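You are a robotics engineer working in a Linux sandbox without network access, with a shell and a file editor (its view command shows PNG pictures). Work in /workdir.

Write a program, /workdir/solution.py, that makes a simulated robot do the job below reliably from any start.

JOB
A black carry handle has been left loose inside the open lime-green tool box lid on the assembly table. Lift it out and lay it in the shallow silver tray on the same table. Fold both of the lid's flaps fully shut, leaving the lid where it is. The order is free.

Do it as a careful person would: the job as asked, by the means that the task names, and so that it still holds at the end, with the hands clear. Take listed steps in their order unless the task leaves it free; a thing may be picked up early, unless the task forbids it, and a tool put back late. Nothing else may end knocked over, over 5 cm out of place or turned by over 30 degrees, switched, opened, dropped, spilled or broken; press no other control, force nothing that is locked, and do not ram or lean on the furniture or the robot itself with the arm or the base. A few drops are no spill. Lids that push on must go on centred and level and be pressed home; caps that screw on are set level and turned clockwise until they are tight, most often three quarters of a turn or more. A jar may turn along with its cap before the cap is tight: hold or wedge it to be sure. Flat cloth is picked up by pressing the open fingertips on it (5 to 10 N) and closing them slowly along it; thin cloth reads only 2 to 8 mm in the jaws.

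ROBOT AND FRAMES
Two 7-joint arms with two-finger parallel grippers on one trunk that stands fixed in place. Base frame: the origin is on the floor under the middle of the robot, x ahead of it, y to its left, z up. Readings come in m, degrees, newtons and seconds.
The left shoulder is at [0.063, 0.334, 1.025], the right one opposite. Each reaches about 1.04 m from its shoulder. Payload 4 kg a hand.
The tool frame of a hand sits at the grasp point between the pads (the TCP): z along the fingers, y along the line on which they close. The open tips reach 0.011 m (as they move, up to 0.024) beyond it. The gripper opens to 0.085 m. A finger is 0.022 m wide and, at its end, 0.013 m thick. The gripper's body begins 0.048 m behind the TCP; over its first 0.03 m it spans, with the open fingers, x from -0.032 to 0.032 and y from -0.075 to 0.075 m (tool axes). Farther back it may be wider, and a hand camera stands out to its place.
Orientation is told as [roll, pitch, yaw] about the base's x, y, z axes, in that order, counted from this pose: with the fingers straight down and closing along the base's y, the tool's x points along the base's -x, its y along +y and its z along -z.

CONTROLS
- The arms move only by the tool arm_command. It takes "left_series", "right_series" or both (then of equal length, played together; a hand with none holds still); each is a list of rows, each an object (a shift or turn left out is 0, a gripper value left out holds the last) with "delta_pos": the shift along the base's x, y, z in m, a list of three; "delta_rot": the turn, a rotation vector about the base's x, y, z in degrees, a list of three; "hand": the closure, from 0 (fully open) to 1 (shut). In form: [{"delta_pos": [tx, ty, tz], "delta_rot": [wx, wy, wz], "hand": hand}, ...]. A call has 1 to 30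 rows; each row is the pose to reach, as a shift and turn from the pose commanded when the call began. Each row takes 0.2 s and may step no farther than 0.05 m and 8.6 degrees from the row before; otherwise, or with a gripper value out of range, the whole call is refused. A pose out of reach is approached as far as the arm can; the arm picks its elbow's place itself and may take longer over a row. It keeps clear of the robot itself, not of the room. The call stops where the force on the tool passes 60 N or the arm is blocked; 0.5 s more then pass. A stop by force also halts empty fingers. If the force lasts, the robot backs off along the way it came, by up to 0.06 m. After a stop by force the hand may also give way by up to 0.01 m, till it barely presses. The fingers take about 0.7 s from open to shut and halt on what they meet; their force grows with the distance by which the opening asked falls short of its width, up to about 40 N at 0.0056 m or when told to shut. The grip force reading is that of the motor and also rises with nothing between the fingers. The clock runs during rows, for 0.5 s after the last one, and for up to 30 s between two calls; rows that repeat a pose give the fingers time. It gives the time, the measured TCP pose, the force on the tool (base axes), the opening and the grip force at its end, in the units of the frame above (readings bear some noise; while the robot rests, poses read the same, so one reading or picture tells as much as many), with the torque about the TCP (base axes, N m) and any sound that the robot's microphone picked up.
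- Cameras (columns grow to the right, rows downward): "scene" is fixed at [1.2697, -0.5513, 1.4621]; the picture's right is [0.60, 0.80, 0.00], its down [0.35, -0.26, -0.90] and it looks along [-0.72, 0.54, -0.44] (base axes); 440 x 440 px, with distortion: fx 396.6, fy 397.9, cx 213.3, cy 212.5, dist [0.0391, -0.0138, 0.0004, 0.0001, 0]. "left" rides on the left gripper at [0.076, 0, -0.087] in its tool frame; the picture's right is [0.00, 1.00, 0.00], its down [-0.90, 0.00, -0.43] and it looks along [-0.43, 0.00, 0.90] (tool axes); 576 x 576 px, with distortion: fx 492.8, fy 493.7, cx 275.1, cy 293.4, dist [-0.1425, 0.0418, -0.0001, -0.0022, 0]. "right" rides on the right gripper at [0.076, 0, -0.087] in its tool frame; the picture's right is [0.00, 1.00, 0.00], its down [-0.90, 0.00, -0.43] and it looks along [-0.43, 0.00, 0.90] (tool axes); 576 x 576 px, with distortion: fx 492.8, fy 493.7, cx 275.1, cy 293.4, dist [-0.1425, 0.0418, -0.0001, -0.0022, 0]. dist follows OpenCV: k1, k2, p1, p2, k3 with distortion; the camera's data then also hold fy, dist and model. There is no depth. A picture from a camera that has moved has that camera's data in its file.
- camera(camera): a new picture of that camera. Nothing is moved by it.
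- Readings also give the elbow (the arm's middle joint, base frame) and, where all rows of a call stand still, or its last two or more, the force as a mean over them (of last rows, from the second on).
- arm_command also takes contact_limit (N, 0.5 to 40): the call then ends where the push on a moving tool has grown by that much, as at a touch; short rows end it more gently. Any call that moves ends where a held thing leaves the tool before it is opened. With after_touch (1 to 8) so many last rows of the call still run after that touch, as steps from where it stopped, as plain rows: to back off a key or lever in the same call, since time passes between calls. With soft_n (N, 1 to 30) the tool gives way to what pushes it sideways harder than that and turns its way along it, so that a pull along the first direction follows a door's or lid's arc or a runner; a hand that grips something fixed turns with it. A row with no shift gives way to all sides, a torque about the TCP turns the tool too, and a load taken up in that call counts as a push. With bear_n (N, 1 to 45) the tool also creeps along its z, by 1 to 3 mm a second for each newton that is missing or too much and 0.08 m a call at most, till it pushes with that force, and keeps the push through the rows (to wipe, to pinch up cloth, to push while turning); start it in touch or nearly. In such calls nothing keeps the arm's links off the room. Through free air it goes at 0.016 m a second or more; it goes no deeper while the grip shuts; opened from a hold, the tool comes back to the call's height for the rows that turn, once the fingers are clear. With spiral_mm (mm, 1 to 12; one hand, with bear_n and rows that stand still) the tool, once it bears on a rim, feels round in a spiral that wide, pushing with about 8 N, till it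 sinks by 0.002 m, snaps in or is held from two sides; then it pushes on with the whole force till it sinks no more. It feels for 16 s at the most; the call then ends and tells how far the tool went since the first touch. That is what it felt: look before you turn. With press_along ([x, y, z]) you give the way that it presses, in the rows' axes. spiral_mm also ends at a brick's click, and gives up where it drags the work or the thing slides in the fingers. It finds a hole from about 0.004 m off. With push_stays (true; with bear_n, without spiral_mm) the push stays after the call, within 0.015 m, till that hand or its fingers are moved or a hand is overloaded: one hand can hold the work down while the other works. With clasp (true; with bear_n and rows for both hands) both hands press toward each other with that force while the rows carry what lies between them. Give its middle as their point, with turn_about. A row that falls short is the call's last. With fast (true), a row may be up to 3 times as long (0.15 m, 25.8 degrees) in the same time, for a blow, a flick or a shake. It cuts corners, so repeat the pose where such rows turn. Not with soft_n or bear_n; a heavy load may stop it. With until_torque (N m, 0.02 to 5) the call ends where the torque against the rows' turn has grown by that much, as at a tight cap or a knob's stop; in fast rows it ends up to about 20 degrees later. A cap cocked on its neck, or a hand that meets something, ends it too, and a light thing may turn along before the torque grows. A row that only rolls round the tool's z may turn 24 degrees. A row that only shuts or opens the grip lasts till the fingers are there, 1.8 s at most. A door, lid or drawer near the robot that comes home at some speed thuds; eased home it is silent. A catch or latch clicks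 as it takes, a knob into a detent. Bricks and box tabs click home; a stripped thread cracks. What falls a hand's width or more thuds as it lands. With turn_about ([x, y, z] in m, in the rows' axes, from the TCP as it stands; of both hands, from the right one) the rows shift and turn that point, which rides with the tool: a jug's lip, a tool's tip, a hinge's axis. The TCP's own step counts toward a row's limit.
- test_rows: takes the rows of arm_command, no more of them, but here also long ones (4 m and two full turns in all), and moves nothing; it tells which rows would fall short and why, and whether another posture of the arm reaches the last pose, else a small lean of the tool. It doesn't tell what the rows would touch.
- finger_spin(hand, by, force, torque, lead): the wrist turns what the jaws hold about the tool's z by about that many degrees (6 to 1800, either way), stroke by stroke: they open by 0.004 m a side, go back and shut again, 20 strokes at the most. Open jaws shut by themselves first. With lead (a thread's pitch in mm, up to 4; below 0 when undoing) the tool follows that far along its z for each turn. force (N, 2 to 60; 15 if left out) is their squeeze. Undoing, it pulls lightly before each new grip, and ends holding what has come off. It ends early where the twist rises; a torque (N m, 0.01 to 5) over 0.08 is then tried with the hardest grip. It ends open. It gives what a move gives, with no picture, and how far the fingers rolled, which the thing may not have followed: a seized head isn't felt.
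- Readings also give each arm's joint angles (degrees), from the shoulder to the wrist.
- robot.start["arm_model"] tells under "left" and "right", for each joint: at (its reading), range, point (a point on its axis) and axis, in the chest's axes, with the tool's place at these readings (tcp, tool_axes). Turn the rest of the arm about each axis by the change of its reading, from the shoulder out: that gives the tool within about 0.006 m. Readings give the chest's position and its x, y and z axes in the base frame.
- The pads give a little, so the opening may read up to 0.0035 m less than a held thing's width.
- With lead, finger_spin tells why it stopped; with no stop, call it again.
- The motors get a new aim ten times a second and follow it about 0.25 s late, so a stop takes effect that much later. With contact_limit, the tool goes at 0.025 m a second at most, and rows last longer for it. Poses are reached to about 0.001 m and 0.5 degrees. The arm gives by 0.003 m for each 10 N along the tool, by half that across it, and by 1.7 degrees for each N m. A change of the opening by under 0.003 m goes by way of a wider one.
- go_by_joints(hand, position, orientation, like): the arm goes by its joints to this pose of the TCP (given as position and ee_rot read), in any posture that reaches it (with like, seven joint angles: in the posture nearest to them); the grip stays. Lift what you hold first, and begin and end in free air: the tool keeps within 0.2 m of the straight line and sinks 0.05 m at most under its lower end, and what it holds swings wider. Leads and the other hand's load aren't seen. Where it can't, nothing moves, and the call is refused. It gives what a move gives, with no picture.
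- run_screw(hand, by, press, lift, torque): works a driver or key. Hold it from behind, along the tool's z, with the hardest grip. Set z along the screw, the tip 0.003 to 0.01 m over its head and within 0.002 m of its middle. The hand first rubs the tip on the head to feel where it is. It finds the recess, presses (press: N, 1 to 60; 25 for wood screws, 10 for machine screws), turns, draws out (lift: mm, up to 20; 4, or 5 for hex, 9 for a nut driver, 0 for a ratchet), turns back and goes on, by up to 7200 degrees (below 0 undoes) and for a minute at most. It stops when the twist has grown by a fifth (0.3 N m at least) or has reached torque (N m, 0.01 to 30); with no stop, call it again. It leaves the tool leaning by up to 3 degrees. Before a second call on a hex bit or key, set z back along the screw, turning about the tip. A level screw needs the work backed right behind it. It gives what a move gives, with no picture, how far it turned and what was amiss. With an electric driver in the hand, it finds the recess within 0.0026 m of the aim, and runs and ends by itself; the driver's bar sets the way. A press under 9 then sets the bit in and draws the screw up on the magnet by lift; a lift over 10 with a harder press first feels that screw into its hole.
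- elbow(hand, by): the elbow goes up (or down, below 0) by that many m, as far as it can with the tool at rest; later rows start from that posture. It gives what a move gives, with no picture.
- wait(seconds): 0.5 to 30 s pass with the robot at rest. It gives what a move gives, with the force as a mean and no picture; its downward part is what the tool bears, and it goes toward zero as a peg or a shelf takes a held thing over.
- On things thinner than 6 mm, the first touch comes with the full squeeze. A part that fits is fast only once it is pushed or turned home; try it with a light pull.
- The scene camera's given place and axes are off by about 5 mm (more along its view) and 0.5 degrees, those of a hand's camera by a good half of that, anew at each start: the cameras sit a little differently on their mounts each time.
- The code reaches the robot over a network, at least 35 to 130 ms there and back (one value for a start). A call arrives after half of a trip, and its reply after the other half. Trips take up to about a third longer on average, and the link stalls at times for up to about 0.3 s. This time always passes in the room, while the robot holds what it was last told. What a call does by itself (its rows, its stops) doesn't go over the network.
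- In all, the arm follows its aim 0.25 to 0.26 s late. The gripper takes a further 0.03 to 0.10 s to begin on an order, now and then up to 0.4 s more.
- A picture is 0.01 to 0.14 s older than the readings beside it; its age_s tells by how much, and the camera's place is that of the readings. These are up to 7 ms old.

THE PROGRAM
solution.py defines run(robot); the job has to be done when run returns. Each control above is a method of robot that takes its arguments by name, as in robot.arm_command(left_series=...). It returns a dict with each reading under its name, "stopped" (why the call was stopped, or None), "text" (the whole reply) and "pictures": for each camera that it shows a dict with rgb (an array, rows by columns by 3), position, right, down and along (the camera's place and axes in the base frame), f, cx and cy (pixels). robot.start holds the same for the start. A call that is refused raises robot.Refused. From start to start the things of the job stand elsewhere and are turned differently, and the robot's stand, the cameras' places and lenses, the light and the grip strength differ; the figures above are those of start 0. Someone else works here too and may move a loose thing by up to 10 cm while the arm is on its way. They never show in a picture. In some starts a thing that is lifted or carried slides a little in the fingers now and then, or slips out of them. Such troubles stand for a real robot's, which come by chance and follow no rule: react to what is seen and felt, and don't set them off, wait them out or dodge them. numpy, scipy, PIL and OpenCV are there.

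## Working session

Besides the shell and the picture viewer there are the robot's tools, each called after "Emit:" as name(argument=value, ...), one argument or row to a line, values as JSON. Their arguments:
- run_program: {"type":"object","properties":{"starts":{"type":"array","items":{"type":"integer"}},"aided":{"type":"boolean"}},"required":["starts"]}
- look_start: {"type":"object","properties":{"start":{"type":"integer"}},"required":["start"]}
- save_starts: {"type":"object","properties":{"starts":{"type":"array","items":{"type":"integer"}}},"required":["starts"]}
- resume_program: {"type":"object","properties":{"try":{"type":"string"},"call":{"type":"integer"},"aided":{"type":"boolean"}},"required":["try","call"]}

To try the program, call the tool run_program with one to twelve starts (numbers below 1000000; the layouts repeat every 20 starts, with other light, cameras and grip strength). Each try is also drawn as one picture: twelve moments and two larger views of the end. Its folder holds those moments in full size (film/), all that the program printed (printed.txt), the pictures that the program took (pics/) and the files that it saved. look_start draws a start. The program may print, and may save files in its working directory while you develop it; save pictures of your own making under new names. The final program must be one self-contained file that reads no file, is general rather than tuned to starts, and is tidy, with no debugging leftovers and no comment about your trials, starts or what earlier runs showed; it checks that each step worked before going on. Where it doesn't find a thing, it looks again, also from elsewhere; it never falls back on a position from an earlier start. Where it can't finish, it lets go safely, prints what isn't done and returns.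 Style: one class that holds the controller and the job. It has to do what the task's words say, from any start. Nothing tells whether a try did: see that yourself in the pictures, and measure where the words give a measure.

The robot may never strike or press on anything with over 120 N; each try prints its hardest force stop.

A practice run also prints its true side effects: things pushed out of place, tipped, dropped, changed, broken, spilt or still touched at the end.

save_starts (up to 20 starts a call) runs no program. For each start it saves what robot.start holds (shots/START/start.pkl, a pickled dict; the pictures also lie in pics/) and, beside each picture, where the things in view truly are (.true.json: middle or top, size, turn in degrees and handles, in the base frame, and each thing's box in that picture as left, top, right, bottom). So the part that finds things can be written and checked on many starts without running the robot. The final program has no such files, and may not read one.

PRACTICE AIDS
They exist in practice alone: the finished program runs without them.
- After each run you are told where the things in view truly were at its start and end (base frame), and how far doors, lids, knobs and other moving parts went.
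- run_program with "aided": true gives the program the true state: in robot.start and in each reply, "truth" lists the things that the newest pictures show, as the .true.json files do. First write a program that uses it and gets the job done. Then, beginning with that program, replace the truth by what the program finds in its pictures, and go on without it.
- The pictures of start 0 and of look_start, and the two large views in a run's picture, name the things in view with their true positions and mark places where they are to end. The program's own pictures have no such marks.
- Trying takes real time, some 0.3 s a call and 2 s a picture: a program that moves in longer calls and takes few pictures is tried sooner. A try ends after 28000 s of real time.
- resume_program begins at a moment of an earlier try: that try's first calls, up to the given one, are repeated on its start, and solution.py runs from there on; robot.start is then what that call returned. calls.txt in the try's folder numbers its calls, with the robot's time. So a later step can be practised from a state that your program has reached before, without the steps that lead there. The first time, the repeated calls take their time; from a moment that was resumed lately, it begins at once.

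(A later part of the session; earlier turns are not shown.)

```bash
cd /workdir; sed -n 420,860p dev/job.py
```

```text
        self.lid_is_empty = False
        self.held = {hand: None for hand in PARKING}
        self.cramped = set()
        self.failed_grasps = []
        self.doubted = None
        self.ways_to_shift = [(self.plan_tow, self.tow), (self.plan_drag, self.drag)]
        self.undone = {'handle': 'the handle is not in the tray',
                       1: 'the left flap is not shut', -1: 'the right flap is not shut'}

    # The job

    def run(self):
        self.attempt(self.get_ready, self.find_station, self.find_tray, self.move_handle)
        if self.lid_is_empty:
            self.attempt(self.shut_flaps)
        self.attempt(self.withdraw)
        print('Not done: ' + ', '.join(self.undone.values()) + '.' if self.undone else 'Done.')

    def attempt(self, *steps):
        """Takes the steps in turn, up to the first one that fails."""
        try:
            for step in steps:
                step()
        except (RuntimeError, self.robot.Refused) as trouble:
            print(f'Stopped: {trouble}.')

    def get_ready(self):
        """Brings both arms into an elbow-up posture and calibrates their cameras on the open fingers."""
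        rise = [{'delta_pos': [0, 0, height], 'hand': 0} for height in (0.025, 0.05)]
        self.call('arm_command', left_series=rise, right_series=rise)
        for hand in PARKING:
            self.take_posture(hand)
            self.calibrate(hand, [self.robot.start['pictures'][hand], self.shoot(hand)])

    def move_handle(self):
        """Finds, picks and lays down the handle until it is seen to lie in the tray."""
        handle, expected, room_made = None, placed(self.lid, [HANDLE_SEARCH[0] + (0.97,)])[0], False
        for attempt in range(20):
            if attempt and self.nearer_hand(expected) == 'right':
                self.find_lid()
            elif attempt:
                self.find_tray()
            before, handle = handle, self.find_handle(expected)
            expected = handle[:3, 3]
            self.lid_is_empty = abs(placed(np.linalg.inv(self.lid), [expected])[0, 1]) > HINGE_Y
            if self.in_tray(handle):
                del self.undone['handle']
                return
            if same_place(before, handle):
                self.ways_to_shift.reverse()
            plan = self.plan_transfer(handle)
            grip_cost = plan['grip_cost'] if plan else np.inf
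            if grip_cost > 10 and self.lid_is_empty and not room_made:
                self.shut_flaps()  # That makes room for the hand beside the lid.
                handle, room_made = None, True
            elif grip_cost > 10 and self.shift_clear(handle, grip_cost):
                continue
            elif plan is None:
                raise RuntimeError('there is no room to grip the handle')
            elif self.pick(plan, 0.007 + 0.002 * len(self.failed_grasps)):
                self.lid_is_empty = True
                expected = self.deliver(plan)
        raise RuntimeError('the handle could not be brought to the tray')

    def shift_clear(self, handle, grip_cost):
        """Shifts the handle to where it can be gripped better; tells whether there was a way to try."""
        shifts, costs = self.better_places(self.nearer_hand(handle[:3, 3]), handle, grip_cost)
        for planner, shifter in self.ways_to_shift if len(shifts) else []:
            plans = filter(None, (planner(hand, handle, shifts, costs) for hand in PARKING))
            if any(shifter(plan) for plan in sorted(plans, key=lambda plan: plan['cost'])):
                return True
        return False

    def tow(self, plan):
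        """Grips the handle however it can and draws it along just off the floor."""
        hand = plan['hand']
        if self.pick(plan, 0.02):
            raised = frame(0.006 * Z) @ self.tool(hand)
            if self.slide(hand, raised, guard=7):
                self.slide(hand, frame(plan['shift']) @ raised, guard=7)
            self.set_down(hand, 0.05)
        return True

    def drag(self, plan):
        """Sets the shut fingertips on the handle and walks it sideways under them; tells whether it could try."""
        hand, path = plan['hand'], plan['path']
        self.take_turn(hand)
        self.set_opening(hand, 0)
        if not self.travel(hand, path[0] @ frame(-0.03 * Z)):
            return False
        if self.confirm_handle(hand, plan['handle']) is not None:
            self.slide(hand, frame(0.004 * Z) @ path[0], guard=2.5, step=0.004)
            if not self.slide(hand, frame(-0.007 * Z) @ path[0], guard=2.5, step=0.002):
                path[:, 2, 3] += self.tool(hand)[2, 3] - path[0, 2, 3]
                strokes = tool_at(line_through([coordinates(pose) for pose in path], 0.005)[0])
                self.follow(hand, [path[0]] * 3 + list(strokes), guard=12, bear_n=5, press_along=[0, 0, -1])
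            self.slide(hand, frame(0.005 * Z) @ self.tool(hand) @ frame(-0.025 * Z), guard=10)
        return True

    def pick(self, plan, tolerance):
        """Grips the handle as planned, provided that it is still there and feels as wide as it should."""
        hand, back = plan['hand'], frame(-STANDOFF * Z)
        self.take_turn(hand)
        self.set_opening(hand, plan['opening'])
        if not self.travel(hand, plan['grasp'] @ back):
            self.failed_grasps.append(plan['grasp'])
            return False
        handle = self.confirm_handle(hand, plan['handle'])
        if handle is None:
            return False
        grasp = handle @ np.linalg.inv(plan['handle']) @ plan['grasp']
        self.slide(hand, grasp @ back)
        self.slide(hand, grasp, guard=5)
        short = (grasp[:3, 3] - self.tool(hand)[:3, 3]) @ grasp[:3, 2]
        handle = self.confirm_handle(hand, handle)
        if handle is not None:
            if short < 0.004 and abs(self.set_opening(hand, 0) - plan['width']) < tolerance:
                self.held[hand] = np.linalg.inv(self.tool(hand)) @ handle
            if self.holding(hand):
                return True
            self.failed_grasps.append(grasp)
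            self.set_opening(hand, plan['opening'])
        self.slide(hand, self.tool(hand) @ back, guard=10)
        return False

    def deliver(self, plan):
        """Carries the gripped handle to the tray or to the handover place; tells where it should now be."""
        hand = plan['hand']
        origin, hold, above = self.tool(hand), self.held[hand], self.hover(hand, plan['place'])
        self.ease_out(hand)
        if self.holding(hand) and plan['to_tray']:
            self.come_down_in_the_open(hand, above)
        if self.holding(hand) and not self.travel(hand, above) and self.holding(hand):
            self.failed_grasps.append(origin)
            self.travel(hand, self.hover(hand, origin))
        self.set_down(hand, 0.06)
        where = (self.tool(hand) @ hold)[:3, 3]
        return np.r_[where[:2], self.floor_under(where) + 0.02]

    def ease_out(self, hand):
        """Raises the gripped handle a little, turning and shifting it away from whatever it could catch on."""
        tool, hold, shifts = self.tool(hand), self.held[hand], np.arange(-0.012, 0.013, 0.004)
        middle = (tool @ hold)[:3, 3]
        x, y, yaws = grid(shifts, shifts, range(-24, 25, 4))
        stages = [frame(middle + share * np.c_[x, y, 0 * x] + rise * Z, turn(Z, share * yaws)) @ frame(-middle) @ tool
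                  for share, rise in ((0.5, 0.006), (1, 0.012), (1, 0.03), (1, 0.05))]
        costs = sum((1 - self.clearance(poses, self.opening(hand), 0.012, hold) / 0.012) ** 2 for poses in stages)
        self.slide(hand, stages[1][np.argmin(costs + 8 * np.hypot(x, y) + np.abs(yaws) / 120)], guard=7)

    def come_down_in_the_open(self, hand, goal):
        """Crosses to the tray's side of the near press, keeping the handle high only over the open table."""
        hold = self.held[hand]
        origin, target = ((np.linalg.inv(self.station) @ pose @ hold)[:3, 3] for pose in (self.tool(hand), goal))
        if origin[1] > PRESS_LINES[0] and origin[2] < 0.95:
            return
        spots = np.transpose(grid(np.arange(-0.3, 0.11, 0.025), np.arange(0.66, 0.83, 0.02), TRAY_FLOOR + 0.06))
        stops = frame((spots - target) @ self.station[:3, :3].T) @ goal
        high = origin + np.linspace(0, 1.6, 33).clip(0, 1)[:, None, None] * (spots - origin)
        hazards = [(np.linalg.norm((high - target)[..., :2], axis=-1), 1), (high[..., 0] - TABLE_EDGE, 2)]
        hazards += [(high[..., 1] - line, 0.4) for line in PRESS_LINES]
        costs = sum(weight * np.exp(-(distance / 0.11) ** 2).sum(axis=0) for distance, weight in hazards)
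        costs += 8 * np.linalg.norm(spots - target, axis=1)
        costs += tightness(self.clearance(stops, self.opening(hand), 0.03, hold), 0.03)
        costs += strain_cost(hand, stops) + strain_cost(hand, frame(0.1 * Z) @ stops)
        if np.isfinite(costs.min()):
            self.travel(hand, stops[np.argmin(costs)])

    def hover(self, hand, place):
        """The pose a little above a place at which the held handle has the most room."""
        poses = frame(np.outer((0.045, 0.03, 0.024, 0.019), Z)) @ place
        return poses[np.argmax(self.clearance(poses, self.opening(hand), 0.012, self.held[hand]))]

    def set_down(self, hand, depth):
        """Lowers the handle, if it is still held, until it touches, lets it go and draws the fingers off it."""
        if not self.holding(hand):
            return
        self.slide(hand, frame(-depth * Z) @ self.tool(hand), guard=2.5)
        self.held[hand] = None
        self.set_opening(hand, self.opening(hand) + 0.016)
        self.slide(hand, self.tool(hand) @ frame(-0.035 * Z), guard=8)

    def shut_flaps(self):
        for side in (1, -1):
            for _ in range(3):
                self.find_lid()
                if self.flaps[side] > 45:
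                    self.fold_flap(side)
                if self.flap_is_shut(side):
                    self.undone.pop(side, None)
                    break

    def fold_flap(self, side):
        """Takes the flap's tab loosely between the fingers and eases it down on the inner one."""
        hand, start = 'right', self.flaps[side]
        entry, back = self.flap_pose(side, start, 0.04, 0.018), frame(-0.04 * Z)
        self.set_opening(hand, 0.04)
        if not self.travel(hand, entry @ back):
            return
        if not self.slide(hand, entry, guard=5):
            self.slide(hand, entry @ back, guard=10)
            return
        angles = np.r_[start, np.arange(start, 15, -3), np.linspace(15, 5.5, 14)]
        openings = np.interp(angles, [35, 55, 90], [0.05, 0.022, 0.02])
        gaps = np.interp(angles, [60, 90], [0, 0.008])
        self.follow(hand, [self.flap_pose(side, *step) for step in zip(angles, openings, gaps)], 8, openings)
        self.flaps[side] = 0.0
        self.slide(hand, frame(-side * 0.011 * self.lid[:3, 1] - 0.001 * Z) @ self.tool(hand), guard=8, step=0.0004)
        self.slide(hand, self.tool(hand) @ frame(-0.03 * Z), guard=8)

    def flap_pose(self, side, angle, opening, gap):
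        """The tool pose with the tab between the fingers, at a gap from the inner one."""
        leaning = turn(X, side * np.interp(angle, [15, 90], [33, 0]))
        axes = leaning @ turn(Y, np.interp(angle, [10, 90], [-12, -22])) @ CAMERA_OUTWARD
        tab = placed(flap_frame(side, angle), [TAB_RADIUS * Y])[0]
        overlap = np.interp(angle, [40, 90], [0.014, 0.016])
        tips = tab + leaning @ (side * (opening / 2 - gap) * Y - overlap * Z)
        return self.lid @ frame(tips - fingertip(opening) * axes[:, 2], axes)

    def flap_is_shut(self, side):
        """Feels for the flap's free edge with the shut fingertips."""
        hand = 'right'
        tips = self.lid @ tool_at((-0.03, side * 0.052, SHUT_FLAP_TOP, 0, -10, 0))
        touching = frame(0.0019 * Z) @ tips @ frame(-fingertip(0) * Z)
        self.set_opening(hand, 0)
        if not self.travel(hand, frame(0.03 * Z) @ touching):
            return False
        touched = not self.slide(hand, frame(-0.008 * Z) @ touching, guard=3, step=0.002)
        height = self.tool(hand)[2, 3] - touching[2, 3]
        self.slide(hand, frame(0.03 * Z) @ touching)
        return touched and height < 0.003

    def withdraw(self):
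        """Lays down what a hand still holds and parks both hands."""
        for hand in PARKING:
            self.set_down(hand, 0.35)
            if self.lid is not None and self.travel(hand, tool_at(PARKING[hand])):
                self.set_opening(hand, FULL_OPEN)

    # Finding things

    @staticmethod
    def stated_camera(shot):
        return frame(shot['position'], np.transpose([shot['right'], shot['down'], shot['along']]))

    @staticmethod
    def undistorted(shot, camera):
        """A view: feature images for an ideal lens, the pixels that show the scene, and the camera's pose."""
        lens = np.array([[shot['f'], 0, shot['cx']], [0, shot.get('fy', shot['f']), shot['cy']], [0, 0, 1]])
        ideal = np.array([[FOCAL, 0, IMAGE_SIZE / 2], [0, FOCAL, IMAGE_SIZE / 2], [0, 0, 1]])
        u, v = cv2.initUndistortRectifyMap(lens, np.array(shot.get('dist', np.zeros(5)), float), None, ideal,
                                           (IMAGE_SIZE, IMAGE_SIZE), cv2.CV_32FC1)
        rgb = cv2.remap(shot['rgb'], u, v, cv2.INTER_LINEAR, borderMode=cv2.BORDER_REPLICATE).astype(np.float32)
        rows, columns = shot['rgb'].shape[:2]
        lime = 1.6 * np.maximum(rgb[..., 1] - rgb[..., 2], 0) / (rgb[..., 1] + 40)
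        dark = -np.log(rgb.max(axis=2) + 15) - 0.8 * lime
        return {'camera': camera, 'free': np.float32((u > 1) & (u < columns - 2) & (v > 1) & (v < rows - 2)),
                'dark': cv2.morphologyEx(dark, cv2.MORPH_OPEN, cv2.getStructuringElement(cv2.MORPH_ELLIPSE, (7, 7))),
                'lines': np.minimum(cv2.morphologyEx(dark, cv2.MORPH_TOPHAT, np.ones((11, 11), np.uint8)), 0.5),
                'lime': cv2.morphologyEx(np.minimum(lime, 0.6), cv2.MORPH_OPEN, np.ones((13, 13), np.uint8)),
                'red': np.log(rgb[..., 0] + 15)}

    def shoot(self, hand):
        return self.call('camera', camera=hand)['pictures'][hand]

    def calibrate(self, hand, shots):
        """Corrects the camera's place on the hand by where the open pads appear."""
        mount = self.mounts[hand]
        views = [self.undistorted(shot, np.eye(4)) for shot in shots]
        for view in views:
            view['free'] = np.zeros_like(view['free'])
            view['free'][:560, 105:535] = 1

        def seen_from_camera(values):
            return frame(values[:3], turn(values[3:])) @ np.linalg.inv(mount)

        fits = [fit_outline(views, 'dark', lambda values: [placed(seen_from_camera(values), pad) for pad in PADS],
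                            (0, 0, depth, 0, 0, 0), [0.004] * 3 + [0.3] * 3, (24, 16, 10, 6, 4, 3))
                for depth in (-0.004, 0, 0.004)]
        values, quality = max(fits, key=lambda result: result[1])
        if quality > 0.4:
            self.mounts[hand] = np.linalg.inv(seen_from_camera(values))

    def picture(self, hand):
        """A view of the hand's camera, with the fingers masked out."""
        shot, tool = self.shoot(hand), self.tool(hand)
        view = self.undistorted(shot, tool @ self.mounts[hand])
        half = self.opening(hand) / 2
        links = [(-0.02, 0.02, half, half + 0.03, -0.05, -0.022), (-0.02, 0.02, 0.04, 0.075, -0.07, -0.035)]
        boxes = list(gripper_boxes(2 * half)[:6]) + mirrored(links)
        parts = [placed(tool, corners(box + np.tile([-0.002, 0.002], 3))) for box in boxes]
        view['free'] *= 1 - silhouette(view, parts)
        return view

    def look_at(self, hand, target, distance, slant=np.zeros(3)):
        """A view of a point from above, slanting either way along a level vector; None if there is no room."""
        self.take_turn(hand)
        ranges, pitches, rolls = grid(distance + np.arange(-0.08, 0.13, 0.04), range(-42, 32, 6), range(-36, 37, 6))
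        sights = turn(X, rolls) @ turn(Y, pitches) @ LOOKING_DOWN
        eyes = target - ranges[:, None] * sights[:, :, 2]
        tools = frame(eyes, sights) @ np.linalg.inv(self.mounts[hand])
        costs = np.abs(ranges - distance) / 0.04
        costs += sum(3 * hidden(eyes, target + 0.02 * way, self.obstacles()) for way in (X, -X, Y, -Y, 0 * Z))
        costs += np.minimum(*(angle_between(sights[:, :, 2], way * slant - Z) for way in (-1, 1))) / 6
        costs[strain(hand, tools) > -0.02] = np.inf

        def extra_cost(chosen):
            return 3 * tightness(self.clearance(tools[chosen], FULL_OPEN, 0.04) - 0.01, 0.03)

        best, _ = cheapest(costs, extra_cost, 50)
        if best is None or not self.travel(hand, tools[best]):
            return None
        self.set_opening(hand, FULL_OPEN)
        return self.picture(hand)

    def find_station(self):
        """Looks for the lid from high up, and anchors the model of the station to it."""
        for shift in (0, 0.15, -0.15):
            self.slide('right', frame(shift * Y) @ tool_at(PARKING['right']), step=0.04)
            self.station = self.lid = self.guess_lid(self.picture('right'))
            if self.lid is not None:
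                self.find_lid()
                self.station = self.lid
                return
        raise RuntimeError('the lid is not to be seen')

    def find_lid(self):
        """Measures the lid's pose and the angles of its flaps."""
        for distance in (0.38, 0.44, 0.34):
            targets = placed(self.lid, [(0.06, 0, HINGE_Z), (-0.13, 0, HINGE_Z)])
            views = [view for view in (self.look_at('right', target, distance) for target in targets) if view]
            values, quality = self.fit_lid(views) if views else (None, 0)
            if quality > 0.4:
                self.lid = frame((values[0], values[1], 0), turn(Z, values[2]))
                self.flaps = {1: values[3], -1: values[4]}
                return
        raise RuntimeError('the lid could not be measured')

    def fit_lid(self, views):
        """The lid's x, y, yaw and flap angles by its outline, y refined by the dividers in sight; and the quality."""
        fits = [fit_outline(views, 'lime', lid_parts, (*self.lid[:2, 3], heading(self.lid), *angles),
                            (0.02, 0.02, 3, *(8 if angle else 0.1 for angle in angles)), (30, 20, 14, 10, 6, 4, 3))
                for angles in itertools.product((0, 90), repeat=2)]
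        expected = list(self.flaps.values())
        values, quality = max(fits, key=lambda fit: fit[1] - 0.001 * np.abs(fit[0][3:] - expected).sum())
        dividers = np.array([DIVIDER_Y, -DIVIDER_Y])[values[3:] > 45]
        if not len(dividers):
            return values, quality
        shifts = np.arange(-0.008, 0.0081, 0.0005)
        flank, shift, divider, along = grid((0, -0.0035, 0.0035), shifts, dividers, np.arange(-0.17, 0.171, 0.005))
        level = frame((values[0], values[1], DIVIDER_TOP), turn(Z, values[2]))
        points = placed(level, np.c_[along, divider + shift + flank, 0 * along]).reshape(3 * len(shifts), -1, 3)
        reds = np.concatenate([sample(view['red'], project(view, points)) for view in views], axis=1)
        top, *flanks = reds.reshape(3, len(shifts), -1)
        values[1] += shifts[np.argmax((top - np.maximum(*flanks)).clip(-0.3, 0.3).mean(axis=1))]
        spread = (0.02, 0.00002, 3, *np.where(values[3:] > 45, 8, 0.1))
        return fit_outline(views, 'lime', lid_parts, values, spread, (6, 4, 3))

    @staticmethod
    def guess_lid(view):
        """The pose at which the open lid best covers the largest lime patch, or None."""
        mask = np.uint8((view['lime'] > 0.5) * view['free'])
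        patches = cv2.findContours(mask, cv2.RETR_EXTERNAL, cv2.CHAIN_APPROX_SIMPLE)[0]
        patch = max(patches, key=cv2.contourArea, default=None)
        if patch is None or cv2.contourArea(patch) < 15000:
            return None
        lime = cv2.fillConvexPoly(np.zeros_like(view['free']), cv2.convexHull(patch), 1)
        middle = on_plane(view, np.argwhere(lime).mean(axis=0)[::-1], HINGE_Z)

        def mismatch(values):
            return (np.abs(silhouette(view, lid_parts((*values, 90, 90))) - lime) * view['free']).sum()

        shifts = np.transpose(grid(np.arange(-0.2, 0.21, 0.025), np.arange(-0.1, 0.11, 0.025), 0))
        simplex = min(np.r_[middle[:2], 0] + shifts, key=mismatch) + np.vstack([np.zeros(3), np.diag([0.02, 0.02, 5])])
        options = {'initial_simplex': simplex, 'maxfev': 150}
        x, y, yaw = minimize(mismatch, simplex[0], method='Nelder-Mead', options=options).x
        return frame((x, y, 0), turn(Z, yaw))

    def find_tray(self):
        spots = list(placed(self.station, [spot + (TABLE_TOP,) for spot in TRAY_SEARCH]))
        if not any(self.track_tray(spot) for spot in ([] if self.tray is None else [self.tray[:3, 3]]) + spots):
            raise RuntimeError('the tray is not to be seen')

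    def track_tray(self, target):
        """Looks at a point, and then at the tray, until a view finds the tray where the one before did."""
        distance = 0.5 if self.tray is None else 0.4
        known = self.tray
        for _ in range(3):
            view = self.look_at('left', target, distance)
            tray = view and self.spot_tray(view)
            if tray is None:
                return False
            if known is not None and np.linalg.norm(tray[:3, 3] - known[:3, 3]) < 0.012:
                self.tray = tray
                return True
            known, target, distance = tray, tray[:3, 3], distance - 0.04
        return False

    def spot_tray(self, view):
        """The tray's pose by the thin dark line of its rim, or None."""
        length, width = TRAY_HALF
        strips = [(x * length, y * width, 0.065, 0.004) for x in (-0.62, 0, 0.62) for y in (-1, 1)]
        strips += [(x * length, y * width, 0.004, 0.045) for x in (-1, 1) for y in (-0.45, 0.45)]

        def score(means):
            return np.sqrt(np.nan_to_num(means, nan=0.04).clip(0)).mean(axis=0) ** 2

        _, rough = scan(view, view['lines'], TRAY_RIM - 0.004, strips, score, 0.003, range(0, 180, 3))[0]
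        yaws = heading(rough) + np.arange(-3, 4)
        value, tray = scan(view, view['lines'], TRAY_RIM - 0.004, strips, score, 0.0015, yaws)[0]
        return frame((*tray[:2, 3], TRAY_FLOOR), tray[:3, :3]) if value > 0.15 else None

    def find_handle(self, expected):
        """The handle's pose from two views, looking first where it is expected and then all over the station."""
        spots = placed(self.station, [spot + (1.1,) for spot in HANDLE_SEARCH])
        spots[:, 2] = [self.floor_under(spot) + 0.02 for spot in spots]
        for target in [expected, expected] + sorted(spots, key=lambda spot: np.linalg.norm(spot - expected)):
            first = self.look_at(self.nearer_hand(target), target, 0.32)
            for guess in self.spot_handle(first) if first else []:
                middle, across = guess[:3, 3], unit(np.cross(Z, guess[:3, 0]))
                second = self.look_at(self.nearer_hand(middle), middle, 0.28, 0.55 * across)
                if second is None:
                    continue
                handle, quality = self.fit_any_way_up([first, second], guess @ frame(BAR_MIDDLE))
                if quality > 0.5 and self.ends_on_edges([first, second], handle) > 0.3:
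                    return handle
        raise RuntimeError('the handle is not to be seen')

    def spot_handle(self, view):
        """The likeliest poses of the handle in one view: dark bars of its size whose outline fits."""
        strips = [(x, 0, 0.05, 0.008) for x in (-0.05, 0, 0.05)] + [(0, y, 0.09, 0.008) for y in (-0.025, 0.025)]
        strips += [(x, 0, 0.016, 0.016) for x in (-0.108, 0.108)]

        def score(means):
            bar = np.fmin.reduce(means[:3]) + 0 * means[1]
            contrasts = np.nan_to_num(bar - means[3:], nan=0.3).clip(-1, 1)
            return contrasts[:2].min(axis=0) + 0.5 * contrasts.sum(axis=0) + 0 * bar

        found = [item for height in (0.885, 0.98, 1.05)
                 for item in scan(view, view['dark'], height, strips, score, 0.003, range(0, 180, 6))]
        bars = []
        for value, bar in sorted(found, key=lambda item: -item[0]):
```

```bash
cd /workdir; sed -n 860,1335p dev/job.py
```

```text
        for value, bar in sorted(found, key=lambda item: -item[0]):
            pixel = project(view, bar[:3, 3])
            new = all(np.linalg.norm(pixel - project(view, other[:3, 3])) > 60 for other in bars)
            if value > 0.7 and len(bars) < 4 and new:
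                if -0.01 < bar[2, 3] - self.floor_under(bar[:3, 3] + 0.08 * Z) < 0.07:
                    bars.append(bar)
        fits = sorted((self.fit_any_way_up([view], bar) for bar in bars), key=lambda result: -result[1])
        return [handle for handle, quality in fits[:2] if quality > 0.4]

    def fit_handle(self, views, guess, spread, reaches):
        def pose(values):
            return frame(guess[:3, 3] + values[:3], turn(values[3:]) @ guess[:3, :3])

        def shape(values):
            moved = pose(values)
            return [placed(moved, part) for part in HANDLE_PARTS]

        values, quality = fit_outline(views, 'dark', shape, np.zeros(6), spread, reaches, self.obstacles(0))
        return pose(values), quality

    def fit_any_way_up(self, views, bar):
        """The best fit of the handle round a guess of its bar; lying flat counts as likelier than leaning."""
        def rated(guess, flat):
            spread = (0.02, 0.02, 0.0002, 0.3, 0.3, 15) if flat else (0.02, 0.02, 0.03, 20, 20, 15)
            handle, quality = self.fit_handle(views, guess, spread, (24, 16, 10, 6, 4, 3))
            if not flat:
                afloat = least_gap(solids(handle[None], HANDLE_BOXES), self.obstacles(0), 0.05)[0]
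                quality *= 0.55 + 0.15 * len(views) * np.exp(-(afloat * len(views) / 0.02) ** 2)
            return handle, quality * self.share_in_sight(views, handle) ** 0.5, flat

        floor = frame(self.floor_under(bar[:3, 3]) * Z, turn(Z, heading(bar)))
        fits = [rated(bar @ frame(axes=turn(X, roll)) @ frame(-BAR_MIDDLE), False)
                for roll in range(0, 360, 90 // len(views))]
        for roll in range(0, 360, 90):
            lying = resting(floor, roll)
            middle = placed(lying, [BAR_MIDDLE])[0]
            seen = on_plane(views[0], project(views[0], bar[:3, 3]), middle[2])
            fits.append(rated(frame(seen - middle) @ lying, True))
        best, _, flat = max(fits, key=lambda fit: fit[1])
        fits += [rated(best @ frame(shift * X), flat) for shift in (-0.018, 0.018)]
        return max(fits, key=lambda fit: fit[1])[:2]

    def share_in_sight(self, views, handle):
        points = placed(handle, BAR_MIDDLE + np.outer(np.linspace(-0.08, 0.08, 9), X))
        return np.mean([sample(view['free'], project(view, points[None]))
                        * ~hidden(view['camera'][:3, 3], points, self.obstacles(0)) for view in views])

    def ends_on_edges(self, views, handle):
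        """How much of the outline of the handle's ends lies on edges; a mere dark strip has no such ends."""
        parts, on_edge, facing = [placed(handle, part) for part in HANDLE_PARTS], [], []
        for view in views:
            weights, normals = outline(view, parts, self.obstacles(0))
            pixels, moved = (project(view, weights @ np.vstack(parts) + shift * handle[:3, 0]) for shift in (0, 0.001))
            miss, strength = edge_offsets(view['dark'], pixels, normals, 3)
            on_edge.extend(np.clip(strength / 0.1 - 1, 0, 1) * np.exp(-(miss / 2) ** 2))
            facing.extend(((moved - pixels) * normals).sum(axis=1) ** 2 + 1e-9)
        return np.average(on_edge, weights=facing)

    def confirm_handle(self, hand, handle):
        """The handle's pose in a new close view, or None if it seems to have moved, unless that was just disproved."""
        if same_place(self.doubted, handle):
            return handle
        spread = (0.003, 0.003, 0.0003, 0.2, 0.2, 1.5)
        seen, quality = self.fit_handle([self.picture(hand)], handle, spread, (24, 16, 12, 8, 8))
        moved = np.linalg.norm(placed(seen, HANDLE_POINTS) - placed(handle, HANDLE_POINTS), axis=1).max()
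        if quality > 0.4 and moved < 0.005:
            return seen
        self.doubted = handle
        return None

    def in_tray(self, handle):
        points = placed(np.linalg.inv(self.tray) @ handle, HANDLE_POINTS)
        within, level = (np.abs(points[:, :2]) < TRAY_HALF).all(), abs(handle[2, 0]) < 0.04
        return within and level and abs(points[:, 2].min()) < 0.006

    # Planning

    def obstacles(self, play=LID_PLAY):
        """Everything that stands still, as solids; the station is widened by the lid's play in its nest."""
        station = np.array(STATION_BOXES + mirrored(STATION_BOXES_EITHER_SIDE)) + (-play, play, 0, 0, 0, 0)
        groups = [solids(self.station, station), solids(self.lid, LID_BOXES + mirrored(LID_BOXES_EITHER_SIDE))]
        groups += [solids(self.lid @ flap_frame(side, angle), FLAP_BOXES) for side, angle in self.flaps.items()]
        if self.tray is not None:
            (x, y), rim = TRAY_HALF, TRAY_RIM - TRAY_FLOOR
            walls = [(-x - 0.002, 0.003 - x, -y, y, 0, rim), (x - 0.003, x + 0.002, -y, y, 0, rim)]
            walls += mirrored([(-x, x, y - 0.003, y + 0.002, 0, rim)])
            groups.append(solids(self.tray, [(-x, x, -y, y, -0.004, 0)] + walls))
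        return joined(groups)

    def floor_under(self, point):
        """The height of the highest surface straight below a point."""
        poses, halves = self.obstacles(0)
        local = placed(np.linalg.inv(poses), [point])[:, 0]
        below = (np.abs(local[:, :2]) < halves[:, :2]).all(axis=1) & (local[:, 2] > halves[:, 2])
        return np.max((poses[:, 2, 3] + halves[:, 2])[below & (poses[:, 2, 2] > 0.99)], initial=0)

    def clearance(self, tools, openings, far, hold=None):
        groups = [solids(tools, gripper_boxes(openings))]
        if hold is not None:
            groups.append(solids(tools @ hold, HANDLE_BOXES))
        return least_gap(joined(groups), self.obstacles(), far)

    def sliding_room(self, handle, moves):
        """The lying handle's gap after level moves. It may brush things, and overlap the model as it does now."""
        poses = frame(0.01 * Z) @ np.concatenate([[handle], moves @ handle])
        now, *gaps = least_gap(solids(poses, HANDLE_BOXES), self.obstacles(0), 0.002)
        return np.array(gaps) - min(now, 0) + 0.003

    def nearer_hand(self, point):
        return 'left' if placed(np.linalg.inv(self.station), [point])[0, 1] > 0.19 else 'right'

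    def plan_transfer(self, handle):
        """The best grasp and place: the tray if a hand reaches both, or else the handover place."""
        plans, handover = [], placed(self.station, [HANDOVER_SPOTS[0] + (TABLE_TOP,)])[0]
        handover_cost = 15 if np.linalg.norm(handle[:3, 3] - handover) > 0.05 else 45
        for hand in PARKING:
            grasps, costs, openings, widths = self.plan_grasps(hand, handle)
            for to_tray in (True, False) if hand == 'left' else (False,):
                best, place, cost = self.plan_place(hand, np.linalg.inv(grasps) @ handle, costs, widths, to_tray)
                if best is not None:
                    plans.append({'hand': hand, 'handle': handle, 'grasp': grasps[best], 'opening': openings[best],
                                  'width': widths[best], 'grip_cost': costs[best], 'place': place, 'to_tray': to_tray,
                                  'cost': cost + handover_cost * (not to_tray)})
        return min(plans, key=lambda plan: plan['cost'], default=None)

    def plan_grasps(self, hand, handle, sites=GRIP_SITES, pitches=(-30, -18, -8, 0, 8, 18, 30)):
        """For each way of approach the best grasp that has room: poses, costs, openings and expected widths."""
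        options = [self.site_grasps(handle, pitches, *site) for site in sites]
        grasps, costs, openings, widths = (np.concatenate(column) for column in zip(*options))
        for pose in (grasps, grasps @ frame(-STANDOFF * Z), frame(0.07 * Z) @ grasps):
            costs += strain_cost(hand, pose)
        for failed in self.failed_grasps:
            apart = np.linalg.norm(grasps[..., :3, 3] - failed[:3, 3], axis=-1) / 0.008
            costs += 4 * np.exp(-apart ** 2 - (angle_between(grasps[..., :3, 2], failed[:3, 2]) / 10) ** 2)
        for pose, opening in ((grasps, openings), (grasps, widths), (grasps @ frame(-0.03 * Z), openings)):
            live = np.isfinite(costs)
            costs[live] += tightness(self.clearance(pose[live], opening[live], 0.008), 0.008) / 2
        legs = handle @ frame(axes=turn(Z, [0, 180])) @ frame(LEG_MIDDLE, turn(Y, -LEG_SLANT))
        itself = joined([solids(handle, [BAR_BOX])] + [solids(leg, [LEG_BOX]) for leg in legs])
        live = np.isfinite(costs)
        costs[live] += tightness(least_gap(solids(grasps[live], gripper_boxes(openings[live])), itself, 0.001), 0.001)
        ways = np.nonzero(np.isfinite(costs).any(axis=1))[0]
        best = ways, costs[ways].argmin(axis=1)
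        return grasps[best], costs[best], openings[best], widths[best]

    @staticmethod
    def site_grasps(handle, pitches, middle, section, cost, needs_back):
        """Grasps across one site of the handle, a row for each way of approach and a column for each depth and gap."""
        middle, sides = placed(handle, [middle])[0], np.array(section) @ handle[:3, :3].T
        lengthwise, section = unit(np.cross(*sides)), np.linalg.norm(sides, axis=1)
        usable = abs(lengthwise[2]) < 0.75 and (handle[2, 2] < -0.5 or not needs_back)
        approaches = grid(range(-48, 49, 4) if usable else [], pitches, (-1, 1))
        rolls, pitches, ways = (column[:, None] for column in approaches)
        overlaps, choice = grid(GRIP_DEPTHS, range(5))
        gaps = np.array([(0.012, 0.012), (0.006, 0.006), (0.003, 0.006), (0.006, 0.003), (0.003, 0.003)])[choice]
        down = unit(lengthwise * lengthwise[2] - Z)
        level = np.transpose([lengthwise, np.cross(down, lengthwise), down])
        square = level @ turn(Z, 90 - 90 * ways) @ turn(X, rolls)
        across, deep = np.abs(square[..., 1] @ sides.T), np.abs(square[..., 2] @ sides.T)
        facing = (across / section).argmax(axis=-1)[..., None]
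        skew = np.degrees(np.arccos(np.clip((across / section).max(axis=-1), 0, 1)))
        widths = 2 * across.sum(axis=-1) - 0.002 * np.sin(np.radians(2 * skew))
        openings = widths + gaps.sum(axis=1)
        beyond = overlaps + (np.take_along_axis(deep, facing, -1) - np.take_along_axis(deep, 1 - facing, -1))[..., 0]
        along = (beyond - 0.008 * np.abs(np.sin(np.radians(pitches)))) / np.cos(np.radians(pitches)) - fingertip(widths)
        shift = (gaps[:, 0] - gaps[:, 1])[:, None] / 2 * Y + along[..., None] * Z
        grasps = frame(middle, square @ turn(Y, pitches)) @ frame(shift)
        costs = np.where(needs_back & (overlaps > 0.02), np.inf, cost + np.interp(overlaps, GRIP_DEPTHS, DEPTH_COSTS))
        bearable_skew = 25 if abs(lengthwise @ handle[:3, 0]) > 0.9 else 7  # A skew grip on a leg swings the bar.
        costs = costs + (0.003 / gaps).sum(axis=1) ** 2 / 2 + (skew / bearable_skew) ** 2 + (pitches / 20) ** 2
        return grasps, costs, openings, np.broadcast_to(widths, costs.shape)

    def plan_place(self, hand, holds, hold_costs, widths, to_tray):
        """The best hold (by index), the tool pose that lays the handle down with it, and their cost."""
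        if to_tray:
            spots = self.tray @ frame(np.outer((0, -0.016, 0.016, -0.029, 0.029), Y))
            spot_costs = np.array([0, 2, 2, 6, 6])
        else:
            spots = self.station @ frame([spot + (TABLE_TOP,) for spot in HANDOVER_SPOTS])
            spot_costs = 30 * np.linalg.norm(spots[:, :3, 3] - spots[0, :3, 3], axis=1)
        tilts = (0, -8, 8) if to_tray else (0,)
        spot, yaws, rolls, pitches = grid(range(len(spots)), (0, 180), range(-180, 180, 5), tilts)
        rests = resting(spots[spot] @ frame(axes=turn(Z, yaws)), rolls, pitches)
        rest_costs = spot_costs[spot] + np.minimum((((rolls + 45) % 90 - 45) / 8) ** 2, 8) + (pitches / 3) ** 2
        releases = np.linalg.inv(holds)
        hold, rest = np.nonzero(releases[:, :3, 2] @ rests[:, 2, :3].T < -0.55)
        tools = rests[rest] @ releases[hold]

        def extra_cost(chosen):
            places, opening = tools[chosen], widths[hold[chosen]] + 0.016
            poses = (frame(0.014 * Z) @ places, frame(0.034 * Z) @ places, places @ frame(-0.035 * Z))
            gaps = np.min([self.clearance(pose, opening, 0.02) for pose in poses], axis=0)
            return (tightness(self.clearance(places, opening, 0.006), 0.006) + tightness(gaps - 0.003, 0.017)
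                    + np.max([strain_cost(hand, pose) for pose in poses[1:]], axis=0))

        best, cost = cheapest(hold_costs[hold] + rest_costs[rest] + strain_cost(hand, tools), extra_cost, 500)
        return (None, None, cost) if best is None else (hold[best], tools[best], cost)

    def better_places(self, hand, handle, grip_cost):
        """The open, level shifts of the handle that make it clearly easier to grip, and the cost of each place."""
        along, leans, pitches = grid((-0.05, 0, 0.05), range(-45, 46, 3), (-15, 0, 15))
        rays = 0.3 * (turn(X, leans) @ turn(Y, pitches))[:, :, 2]

        def place_cost(pose):
            points = placed(pose, BAR_MIDDLE + np.outer(along, X))
            covered = hidden(points + rays, points, self.obstacles(0)).mean()
            return self.plan_grasps(hand, pose, GRIP_SITES[:1], (-18, 0))[1].min(initial=30) + 60 * covered

        shifts, middle = SHIFTS @ turn(Z, heading(handle)).T, handle[:3, 3]
        shifts = shifts[[abs(self.floor_under(middle + shift) - self.floor_under(middle)) < 0.035 for shift in shifts]]
        for share in (0.25, 0.5, 0.75, 1):
            shifts = shifts[self.sliding_room(handle, frame(share * shifts)) > 0.001]
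        costs = np.array([place_cost(frame(shift) @ handle) + 15 * np.linalg.norm(shift) for shift in shifts])
        better = costs < min(grip_cost, place_cost(handle)) - 2.5
        return shifts[better], costs[better]

    def plan_tow(self, hand, handle, shifts, shift_costs):
        """The best grasp and shift for drawing the handle along, or None."""
        grasps, costs, openings, widths = self.plan_grasps(hand, handle)
        grasp, shift = grid(np.arange(len(grasps)), np.arange(len(shifts)))

        def extra_cost(chosen):
            poses = [frame(share * shifts[shift[chosen]] + 0.006 * Z) @ grasps[grasp[chosen]]
                     for share in (0.25, 0.5, 0.75, 1)]
            poses.append(poses[-1] @ frame(-0.035 * Z))
            gaps = np.min([self.clearance(pose, widths[grasp[chosen]] + 0.004, 0.008) for pose in poses], axis=0)
            return tightness(gaps, 0.008) + strain_cost(hand, poses[-1])

        best, cost = cheapest(costs[grasp] + shift_costs[shift], extra_cost, 500)
        if best is None:
            return None
        return {'hand': hand, 'handle': handle, 'grasp': grasps[grasp[best]], 'shift': shifts[shift[best]],
                'opening': openings[grasp[best]], 'width': widths[grasp[best]], 'cost': cost}

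    def plan_drag(self, hand, handle, shifts, shift_costs):
        """The best path for dragging the handle, or None. It zigzags along the bar; a straight pull would tip it."""
        uppermost = [site for *site, low, high in DRAG_SITES if low <= np.clip(handle[2, 2], -1, 1) <= high]
        spots, spot_costs = (np.array(column) for column in zip(*uppermost))
        sites, insets, sides, yaws, leans, pitches = grid(range(len(spots)), (-0.6, 0, 0.45, 0.9, 1.25), (0, 180),
                                                          range(0, 360, 90), range(0, 56, 5), range(-36, 37, 9))
        half_height, half_flat = np.abs(handle[2, 1:3]) @ [(0.0132, 0.0045), (0.009, 0.009)]
        level = turn(Z, heading(handle) + sides)
        contacts = placed(handle, spots[sites]) + half_height * Z - half_flat * insets[:, None] * level[:, :, 1]
        axes = level @ turn(X, leans) @ turn(Y, pitches) @ turn(Z, yaws) @ CAMERA_OUTWARD
        down = -axes[:, 2]
        lowest = np.clip(down / 0.3, -1, 1) * (0.006, 0.009, fingertip(0) - 0.005) + 0.005 * down
        tools = frame(contacts, axes) @ frame(-lowest)
        costs = spot_costs[sites] + 2 * insets + (leans + np.abs(pitches)) / 10 + strain_cost(hand, tools)
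        costs += 6 * (insets > 1)  # Pressure on the bevel beside the flat squeezes the handle away.
        eyes = (tools @ frame(-0.03 * Z) @ self.mounts[hand])[:, :3, 3]
        costs += 2 * hidden(eyes, placed(handle, spots[sites]), self.obstacles(0))
        live = np.isfinite(costs)
        costs[live] += tightness(self.clearance(tools[live], 0.0, 0.005), 0.005)
        live = np.isfinite(costs)
        costs[live] += self.retreat_cost(hand, tools[live])
        options = grid(np.argsort(costs)[:200], range(len(shifts)), (-0.02, 0.02, 0), (0, 0.15, 0.3))

        def walk(share, swing, touch, shift, stroke, righting):
            """The tool poses after a share of the way, as the hand rights itself, and the handle's moves."""
            moves = frame(share * shifts[shift] + swing * stroke[:, None] * unit(handle[:3, 0] * (1, 1, 0)))
            righted = frame(contacts[touch], turn(level[touch, :, 0], -share * righting * leans[touch]))
            return moves @ righted @ frame(-contacts[touch]) @ tools[touch], moves

        def extra_cost(chosen):
            totals = np.zeros(len(chosen))
            for share, swing in ((0.1, 1), (0.4, 0), (0.7, 1), (1, 1), (1, 0)):
                poses, moves = walk(share, swing, *(option[chosen] for option in options))
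                gaps = np.minimum(self.clearance(poses, 0.0, 0.005), self.sliding_room(handle, moves))
                totals += tightness(gaps, 0.005) / 3
            return totals + self.retreat_cost(hand, poses)

        touch, shift, stroke, righting = options
        best, cost = cheapest(costs[touch] + shift_costs[shift] + 40 * (stroke == 0) + 3 * righting, extra_cost, 500)
        if best is None:
            return None
        count = 2 * int(np.linalg.norm(shifts[shift[best]]) / 0.005 + 1)
        choice = [option[[best]] for option in options]
        path = np.array([walk(step / count, step % 2, *choice)[0][0] for step in range(count + 1)])
        return {'hand': hand, 'handle': handle, 'path': path, 'cost': cost}

    def retreat_cost(self, hand, tools):
        """How hard it is for the shut hand to back out of poses along its fingers."""
        near, far = (tools @ frame(-distance * Z) for distance in (0.03, 0.08))
        hemmed_in = self.clearance(far, 0.0, 0.005) < 0.004
        return tightness(self.clearance(near, 0.0, 0.008), 0.008) + 8 * hemmed_in + strain_cost(hand, near)

    def plan_route(self, hand, goal):
        """Tool coordinates along a way to the goal, or None. Failing a plain way, it goes by the parking place."""
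        start, parking = self.tool(hand), tool_at(PARKING[hand])
        route = self.plain_route(hand, start, goal)
        if route is None:
            out, back = (self.plain_route(hand, end, parking) or self.way_out(hand, end) for end in (start, goal))
            if not (out and back):
                return None
            turnings = ((out[:index], self.plain_route(hand, tool_at(out[index]), goal))
                        for index in range(1, len(out) - 1))
            route = next((before + onward for before, onward in turnings if onward), out + back[::-1])
        return line_through(route, 0.01)[0]

    def way_out(self, hand, pose):
        """The corners of a way from a hemmed-in pose to the parking place, or None, found by a tree of random moves."""
        opening, hold, root = self.opening(hand), self.held[hand], coordinates(pose)
        first_gap, most_strain = self.clearance(pose[None], opening, 0.01, hold)[0], max(strain(hand, pose), 0) + 0.03
        scale, random = np.repeat([1, 250], 3), np.random.default_rng(0)

        def free(points):
            """Whether tool coordinates have room, the more the farther they are from the start."""
            wanted = np.minimum(first_gap - 0.002 + 0.15 * np.linalg.norm((points - root) / scale, axis=1), 0.008)
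            tools = tool_at(points)
            return (self.clearance(tools, opening, 0.01, hold) > wanted) & (strain(hand, tools) < most_strain)

        def in_sight(start, end):
            return free(line_through([start, end], 0.005)[0]).all()

        paths = [[root]]
        for _ in range(120):
            tips = np.array([path[-1] for path in paths])
            crowding = np.exp(-cdist(tips / scale, tips / scale, 'sqeuclidean') / 0.04 ** 2).sum(axis=1)
            odds = np.exp(40 * (tips[:, 2] - root[2])) / crowding ** 2
            parents = random.choice(len(paths), 24, p=odds / odds.sum())
            moves = scale * unit(random.normal(size=(24, 1, 6)) ** 3) * np.arange(0, 0.07, 0.005)[:, None]
            points = tips[parents, None] + moves
            steps = free(points.reshape(-1, 6)).reshape(24, -1).cumprod(axis=1).sum(axis=1) - 1
            paths += [paths[parent] + [line[step]] for parent, line, step in zip(parents, points, steps) if step > 1]
            rest = max(paths[-24:], key=lambda path: path[-1][2]) + [PARKING[hand]]
            if in_sight(*rest[-2:]):
                route = [rest.pop(0)]
                while rest:
                    skip = next((k for k in range(len(rest) - 1, 0, -1) if in_sight(route[-1], rest[k])), 0)
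                    route, rest = route + [rest[skip]], rest[skip + 1:]
                return route
        return None

    def plain_route(self, hand, *ends):
        """The corners of a short and roomy way between two poses, or None: straight, or else up, over and down."""
        opening, hold, ends = self.opening(hand), self.held[hand], np.array(ends)
        wanted = 0.03 if hold is None else 0.04
        end_gaps = self.clearance(ends, opening, wanted, hold)
        least = min(end_gaps.min() - 0.003, 0.004)
        most_strain = max(strain(hand, ends).max(), 0) + 0.03

        @functools.cache
        def leg_cost(start, end):
            if start == end:
                return 0
            tools = tool_at(line_through([start, end], 0.01)[0])
            if strain(hand, tools).max() > most_strain:
                return np.inf
            gaps = self.clearance(tools, opening, wanted, hold)
            return 0.06 * ((1 - gaps[1:] / wanted) ** 2).sum() if gaps.min() > least else np.inf

        def length_cost(route):
            """With a load, a stretch counts the more the higher it is and the nearer to the table's edge."""
            points, length = line_through(route, 0.04)
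            x, _, z = placed(np.linalg.inv(self.station), points[:, :3]).T
            hazards = (z - TABLE_TOP) * (5 + 40 * np.exp(-((x - TABLE_EDGE) / 0.2) ** 2))
            return length if hold is None else length * (0.3 + hazards.mean())

        def cruise_cost(chosen):
            route, total = routes[chosen[0]], 0
            for index in (1, 3, 2):
                total += leg_cost(*route[index:index + 2]) if np.isfinite(total) else 0
            return np.array([total])

        def climbs(pose, gap, height, back, pitch):
            point = coordinates(pose)
            rise = max(height - point[2], 0)
            for way in (np.r_[Z, 0, 0, 0], np.r_[pose[:3, 2] / pose[2, 2], 0, 0, 0]):
                top = point + way * rise - (back, 0, 0, 0, max(point[4] - pitch, 0), 0)
                yield [tuple(point), tuple(point + way * min(rise, 0.06 if gap < 0.006 else 0.015)), tuple(top)]

        routes = [[tuple(coordinates(pose)) for pose in ends for _ in range(3)]]
        heights = np.arange(0.92, 1.3, 0.04 if hold is None else 0.02)
        for cruise in itertools.product(heights, (0, 0.06, 0.12), (90, -22)):
            ups, downs = (climbs(*end, *cruise) for end in zip(ends, end_gaps))
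            routes += [up + down[::-1] for up, down in itertools.product(ups, downs)]
        costs = [length_cost(route) + leg_cost(*route[:2]) + leg_cost(*route[4:]) for route in routes]
        best, _ = cheapest(np.array(costs), cruise_cost, 1)
        return None if best is None else routes[best]

    # Moving

    def call(self, control, **arguments):
        reply = getattr(self.robot, control)(**arguments)
        self.state.update(reply)
        return reply

    def tool(self, hand):
        turned = Rotation.from_euler('xyz', self.state[f'{hand}_ee_rot'], degrees=True).as_matrix()
        return frame(self.state[f'{hand}_position'], turned @ FINGERS_DOWN)

    def opening(self, hand):
        return float(np.clip(self.state[f'{hand}_grip_width'], 0, FULL_OPEN))

    def holding(self, hand):
        if self.opening(hand) < 0.008:
            self.held[hand] = None
        return self.held[hand] is not None

    def set_opening(self, hand, width):
        if abs(width - self.opening(hand)) > 0.001:
            self.call('arm_command', **{f'{hand}_series': [{'hand': float(np.clip(1 - width / FULL_OPEN, 0, 1))}]})
        return self.opening(hand)

    def take_posture(self, hand):
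        """Parks the arm by its joints, with the elbow up."""
        parking = tool_at(PARKING[hand])
        turned = Rotation.from_matrix(parking[:3, :3] @ FINGERS_DOWN).as_euler('xyz', degrees=True)
        try:
            self.call('go_by_joints', hand=hand, position=parking[:3, 3].tolist(), orientation=turned.tolist(),
                      like=ELBOW_UP)
        except self.robot.Refused:
            self.slide(hand, parking, step=0.03)
        self.cramped.discard(hand)

    def take_turn(self, hand):
        """Parks the other hand, so that this one has the room to itself."""
        for other, parking in PARKING.items():
            if other != hand and np.linalg.norm(self.tool(other)[:3, 3] - parking[:3]) > 0.02:
                self.travel(other, tool_at(parking))

    def follow(self, hand, poses, guard=None, openings=None, **options):
        """Runs through the poses, ending at a touch of guard newtons; tells whether it got to the last one."""
        if guard:
            options['contact_limit'] = guard
        for start in range(0, len(poses), 30):
            now, rows = self.tool(hand), []
            for index, pose in enumerate(poses[start:start + 30], start):
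                turned = Rotation.from_matrix(pose[:3, :3] @ now[:3, :3].T).as_rotvec(degrees=True)
                rows.append({'delta_pos': (pose[:3, 3] - now[:3, 3]).tolist(), 'delta_rot': turned.tolist()})
                if openings is not None:
                    rows[-1]['hand'] = float(1 - openings[index] / FULL_OPEN)
            if self.call('arm_command', **{f'{hand}_series': rows}, **options)['stopped']:
                return False
            miss = np.linalg.inv(self.tool(hand)) @ pose
            if np.linalg.norm(miss[:3, 3]) > 0.008 or Rotation.from_matrix(miss[:3, :3]).magnitude() > np.radians(4):
                self.cramped.add(hand)
                return False
        return True

    def slide(self, hand, goal, guard=None, step=0.008):
        """Goes straight to a pose."""
        line, _ = line_through([coordinates(self.tool(hand)), coordinates(goal)], step)
        return self.follow(hand, tool_at(line[1:]), guard)

    def travel(self, hand, goal):
        """Goes to a pose and tells whether it arrived. An arm that has fallen short first gets a fresh posture."""
        for _ in range(2):
            if hand in self.cramped and self.go_round(hand, tool_at(PARKING[hand])):
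                self.take_posture(hand)
            arrived = self.go_round(hand, goal)
            if arrived or hand not in self.cramped:
                break
        return arrived

    def go_round(self, hand, goal):
        """Goes round the obstacles to a pose, slowly and by feel where it is narrow; tells whether it arrived."""
        route = self.plan_route(hand, goal)
        if route is None:
            return False
        poses, loaded = tool_at(route), self.held[hand] is not None
        gaps = self.clearance(poses, self.opening(hand), 0.04, self.held[hand])
        narrow = np.convolve(gaps < 0.012, np.ones(5), 'full')[2:-2] > 0
        for is_narrow, stretch in itertools.groupby(range(1, len(poses)), key=lambda index: narrow[index]):
            stretch = list(stretch)
            stride = 1 if is_narrow else 2 if gaps[stretch].min() < 0.02 else 3
            if not self.follow(hand, poses[stretch[::-stride][::-1]], 7 if is_narrow else None):
                return False
        return self.holding(hand) == loaded


def run(robot):
    ToolBoxJob(robot).run()
```

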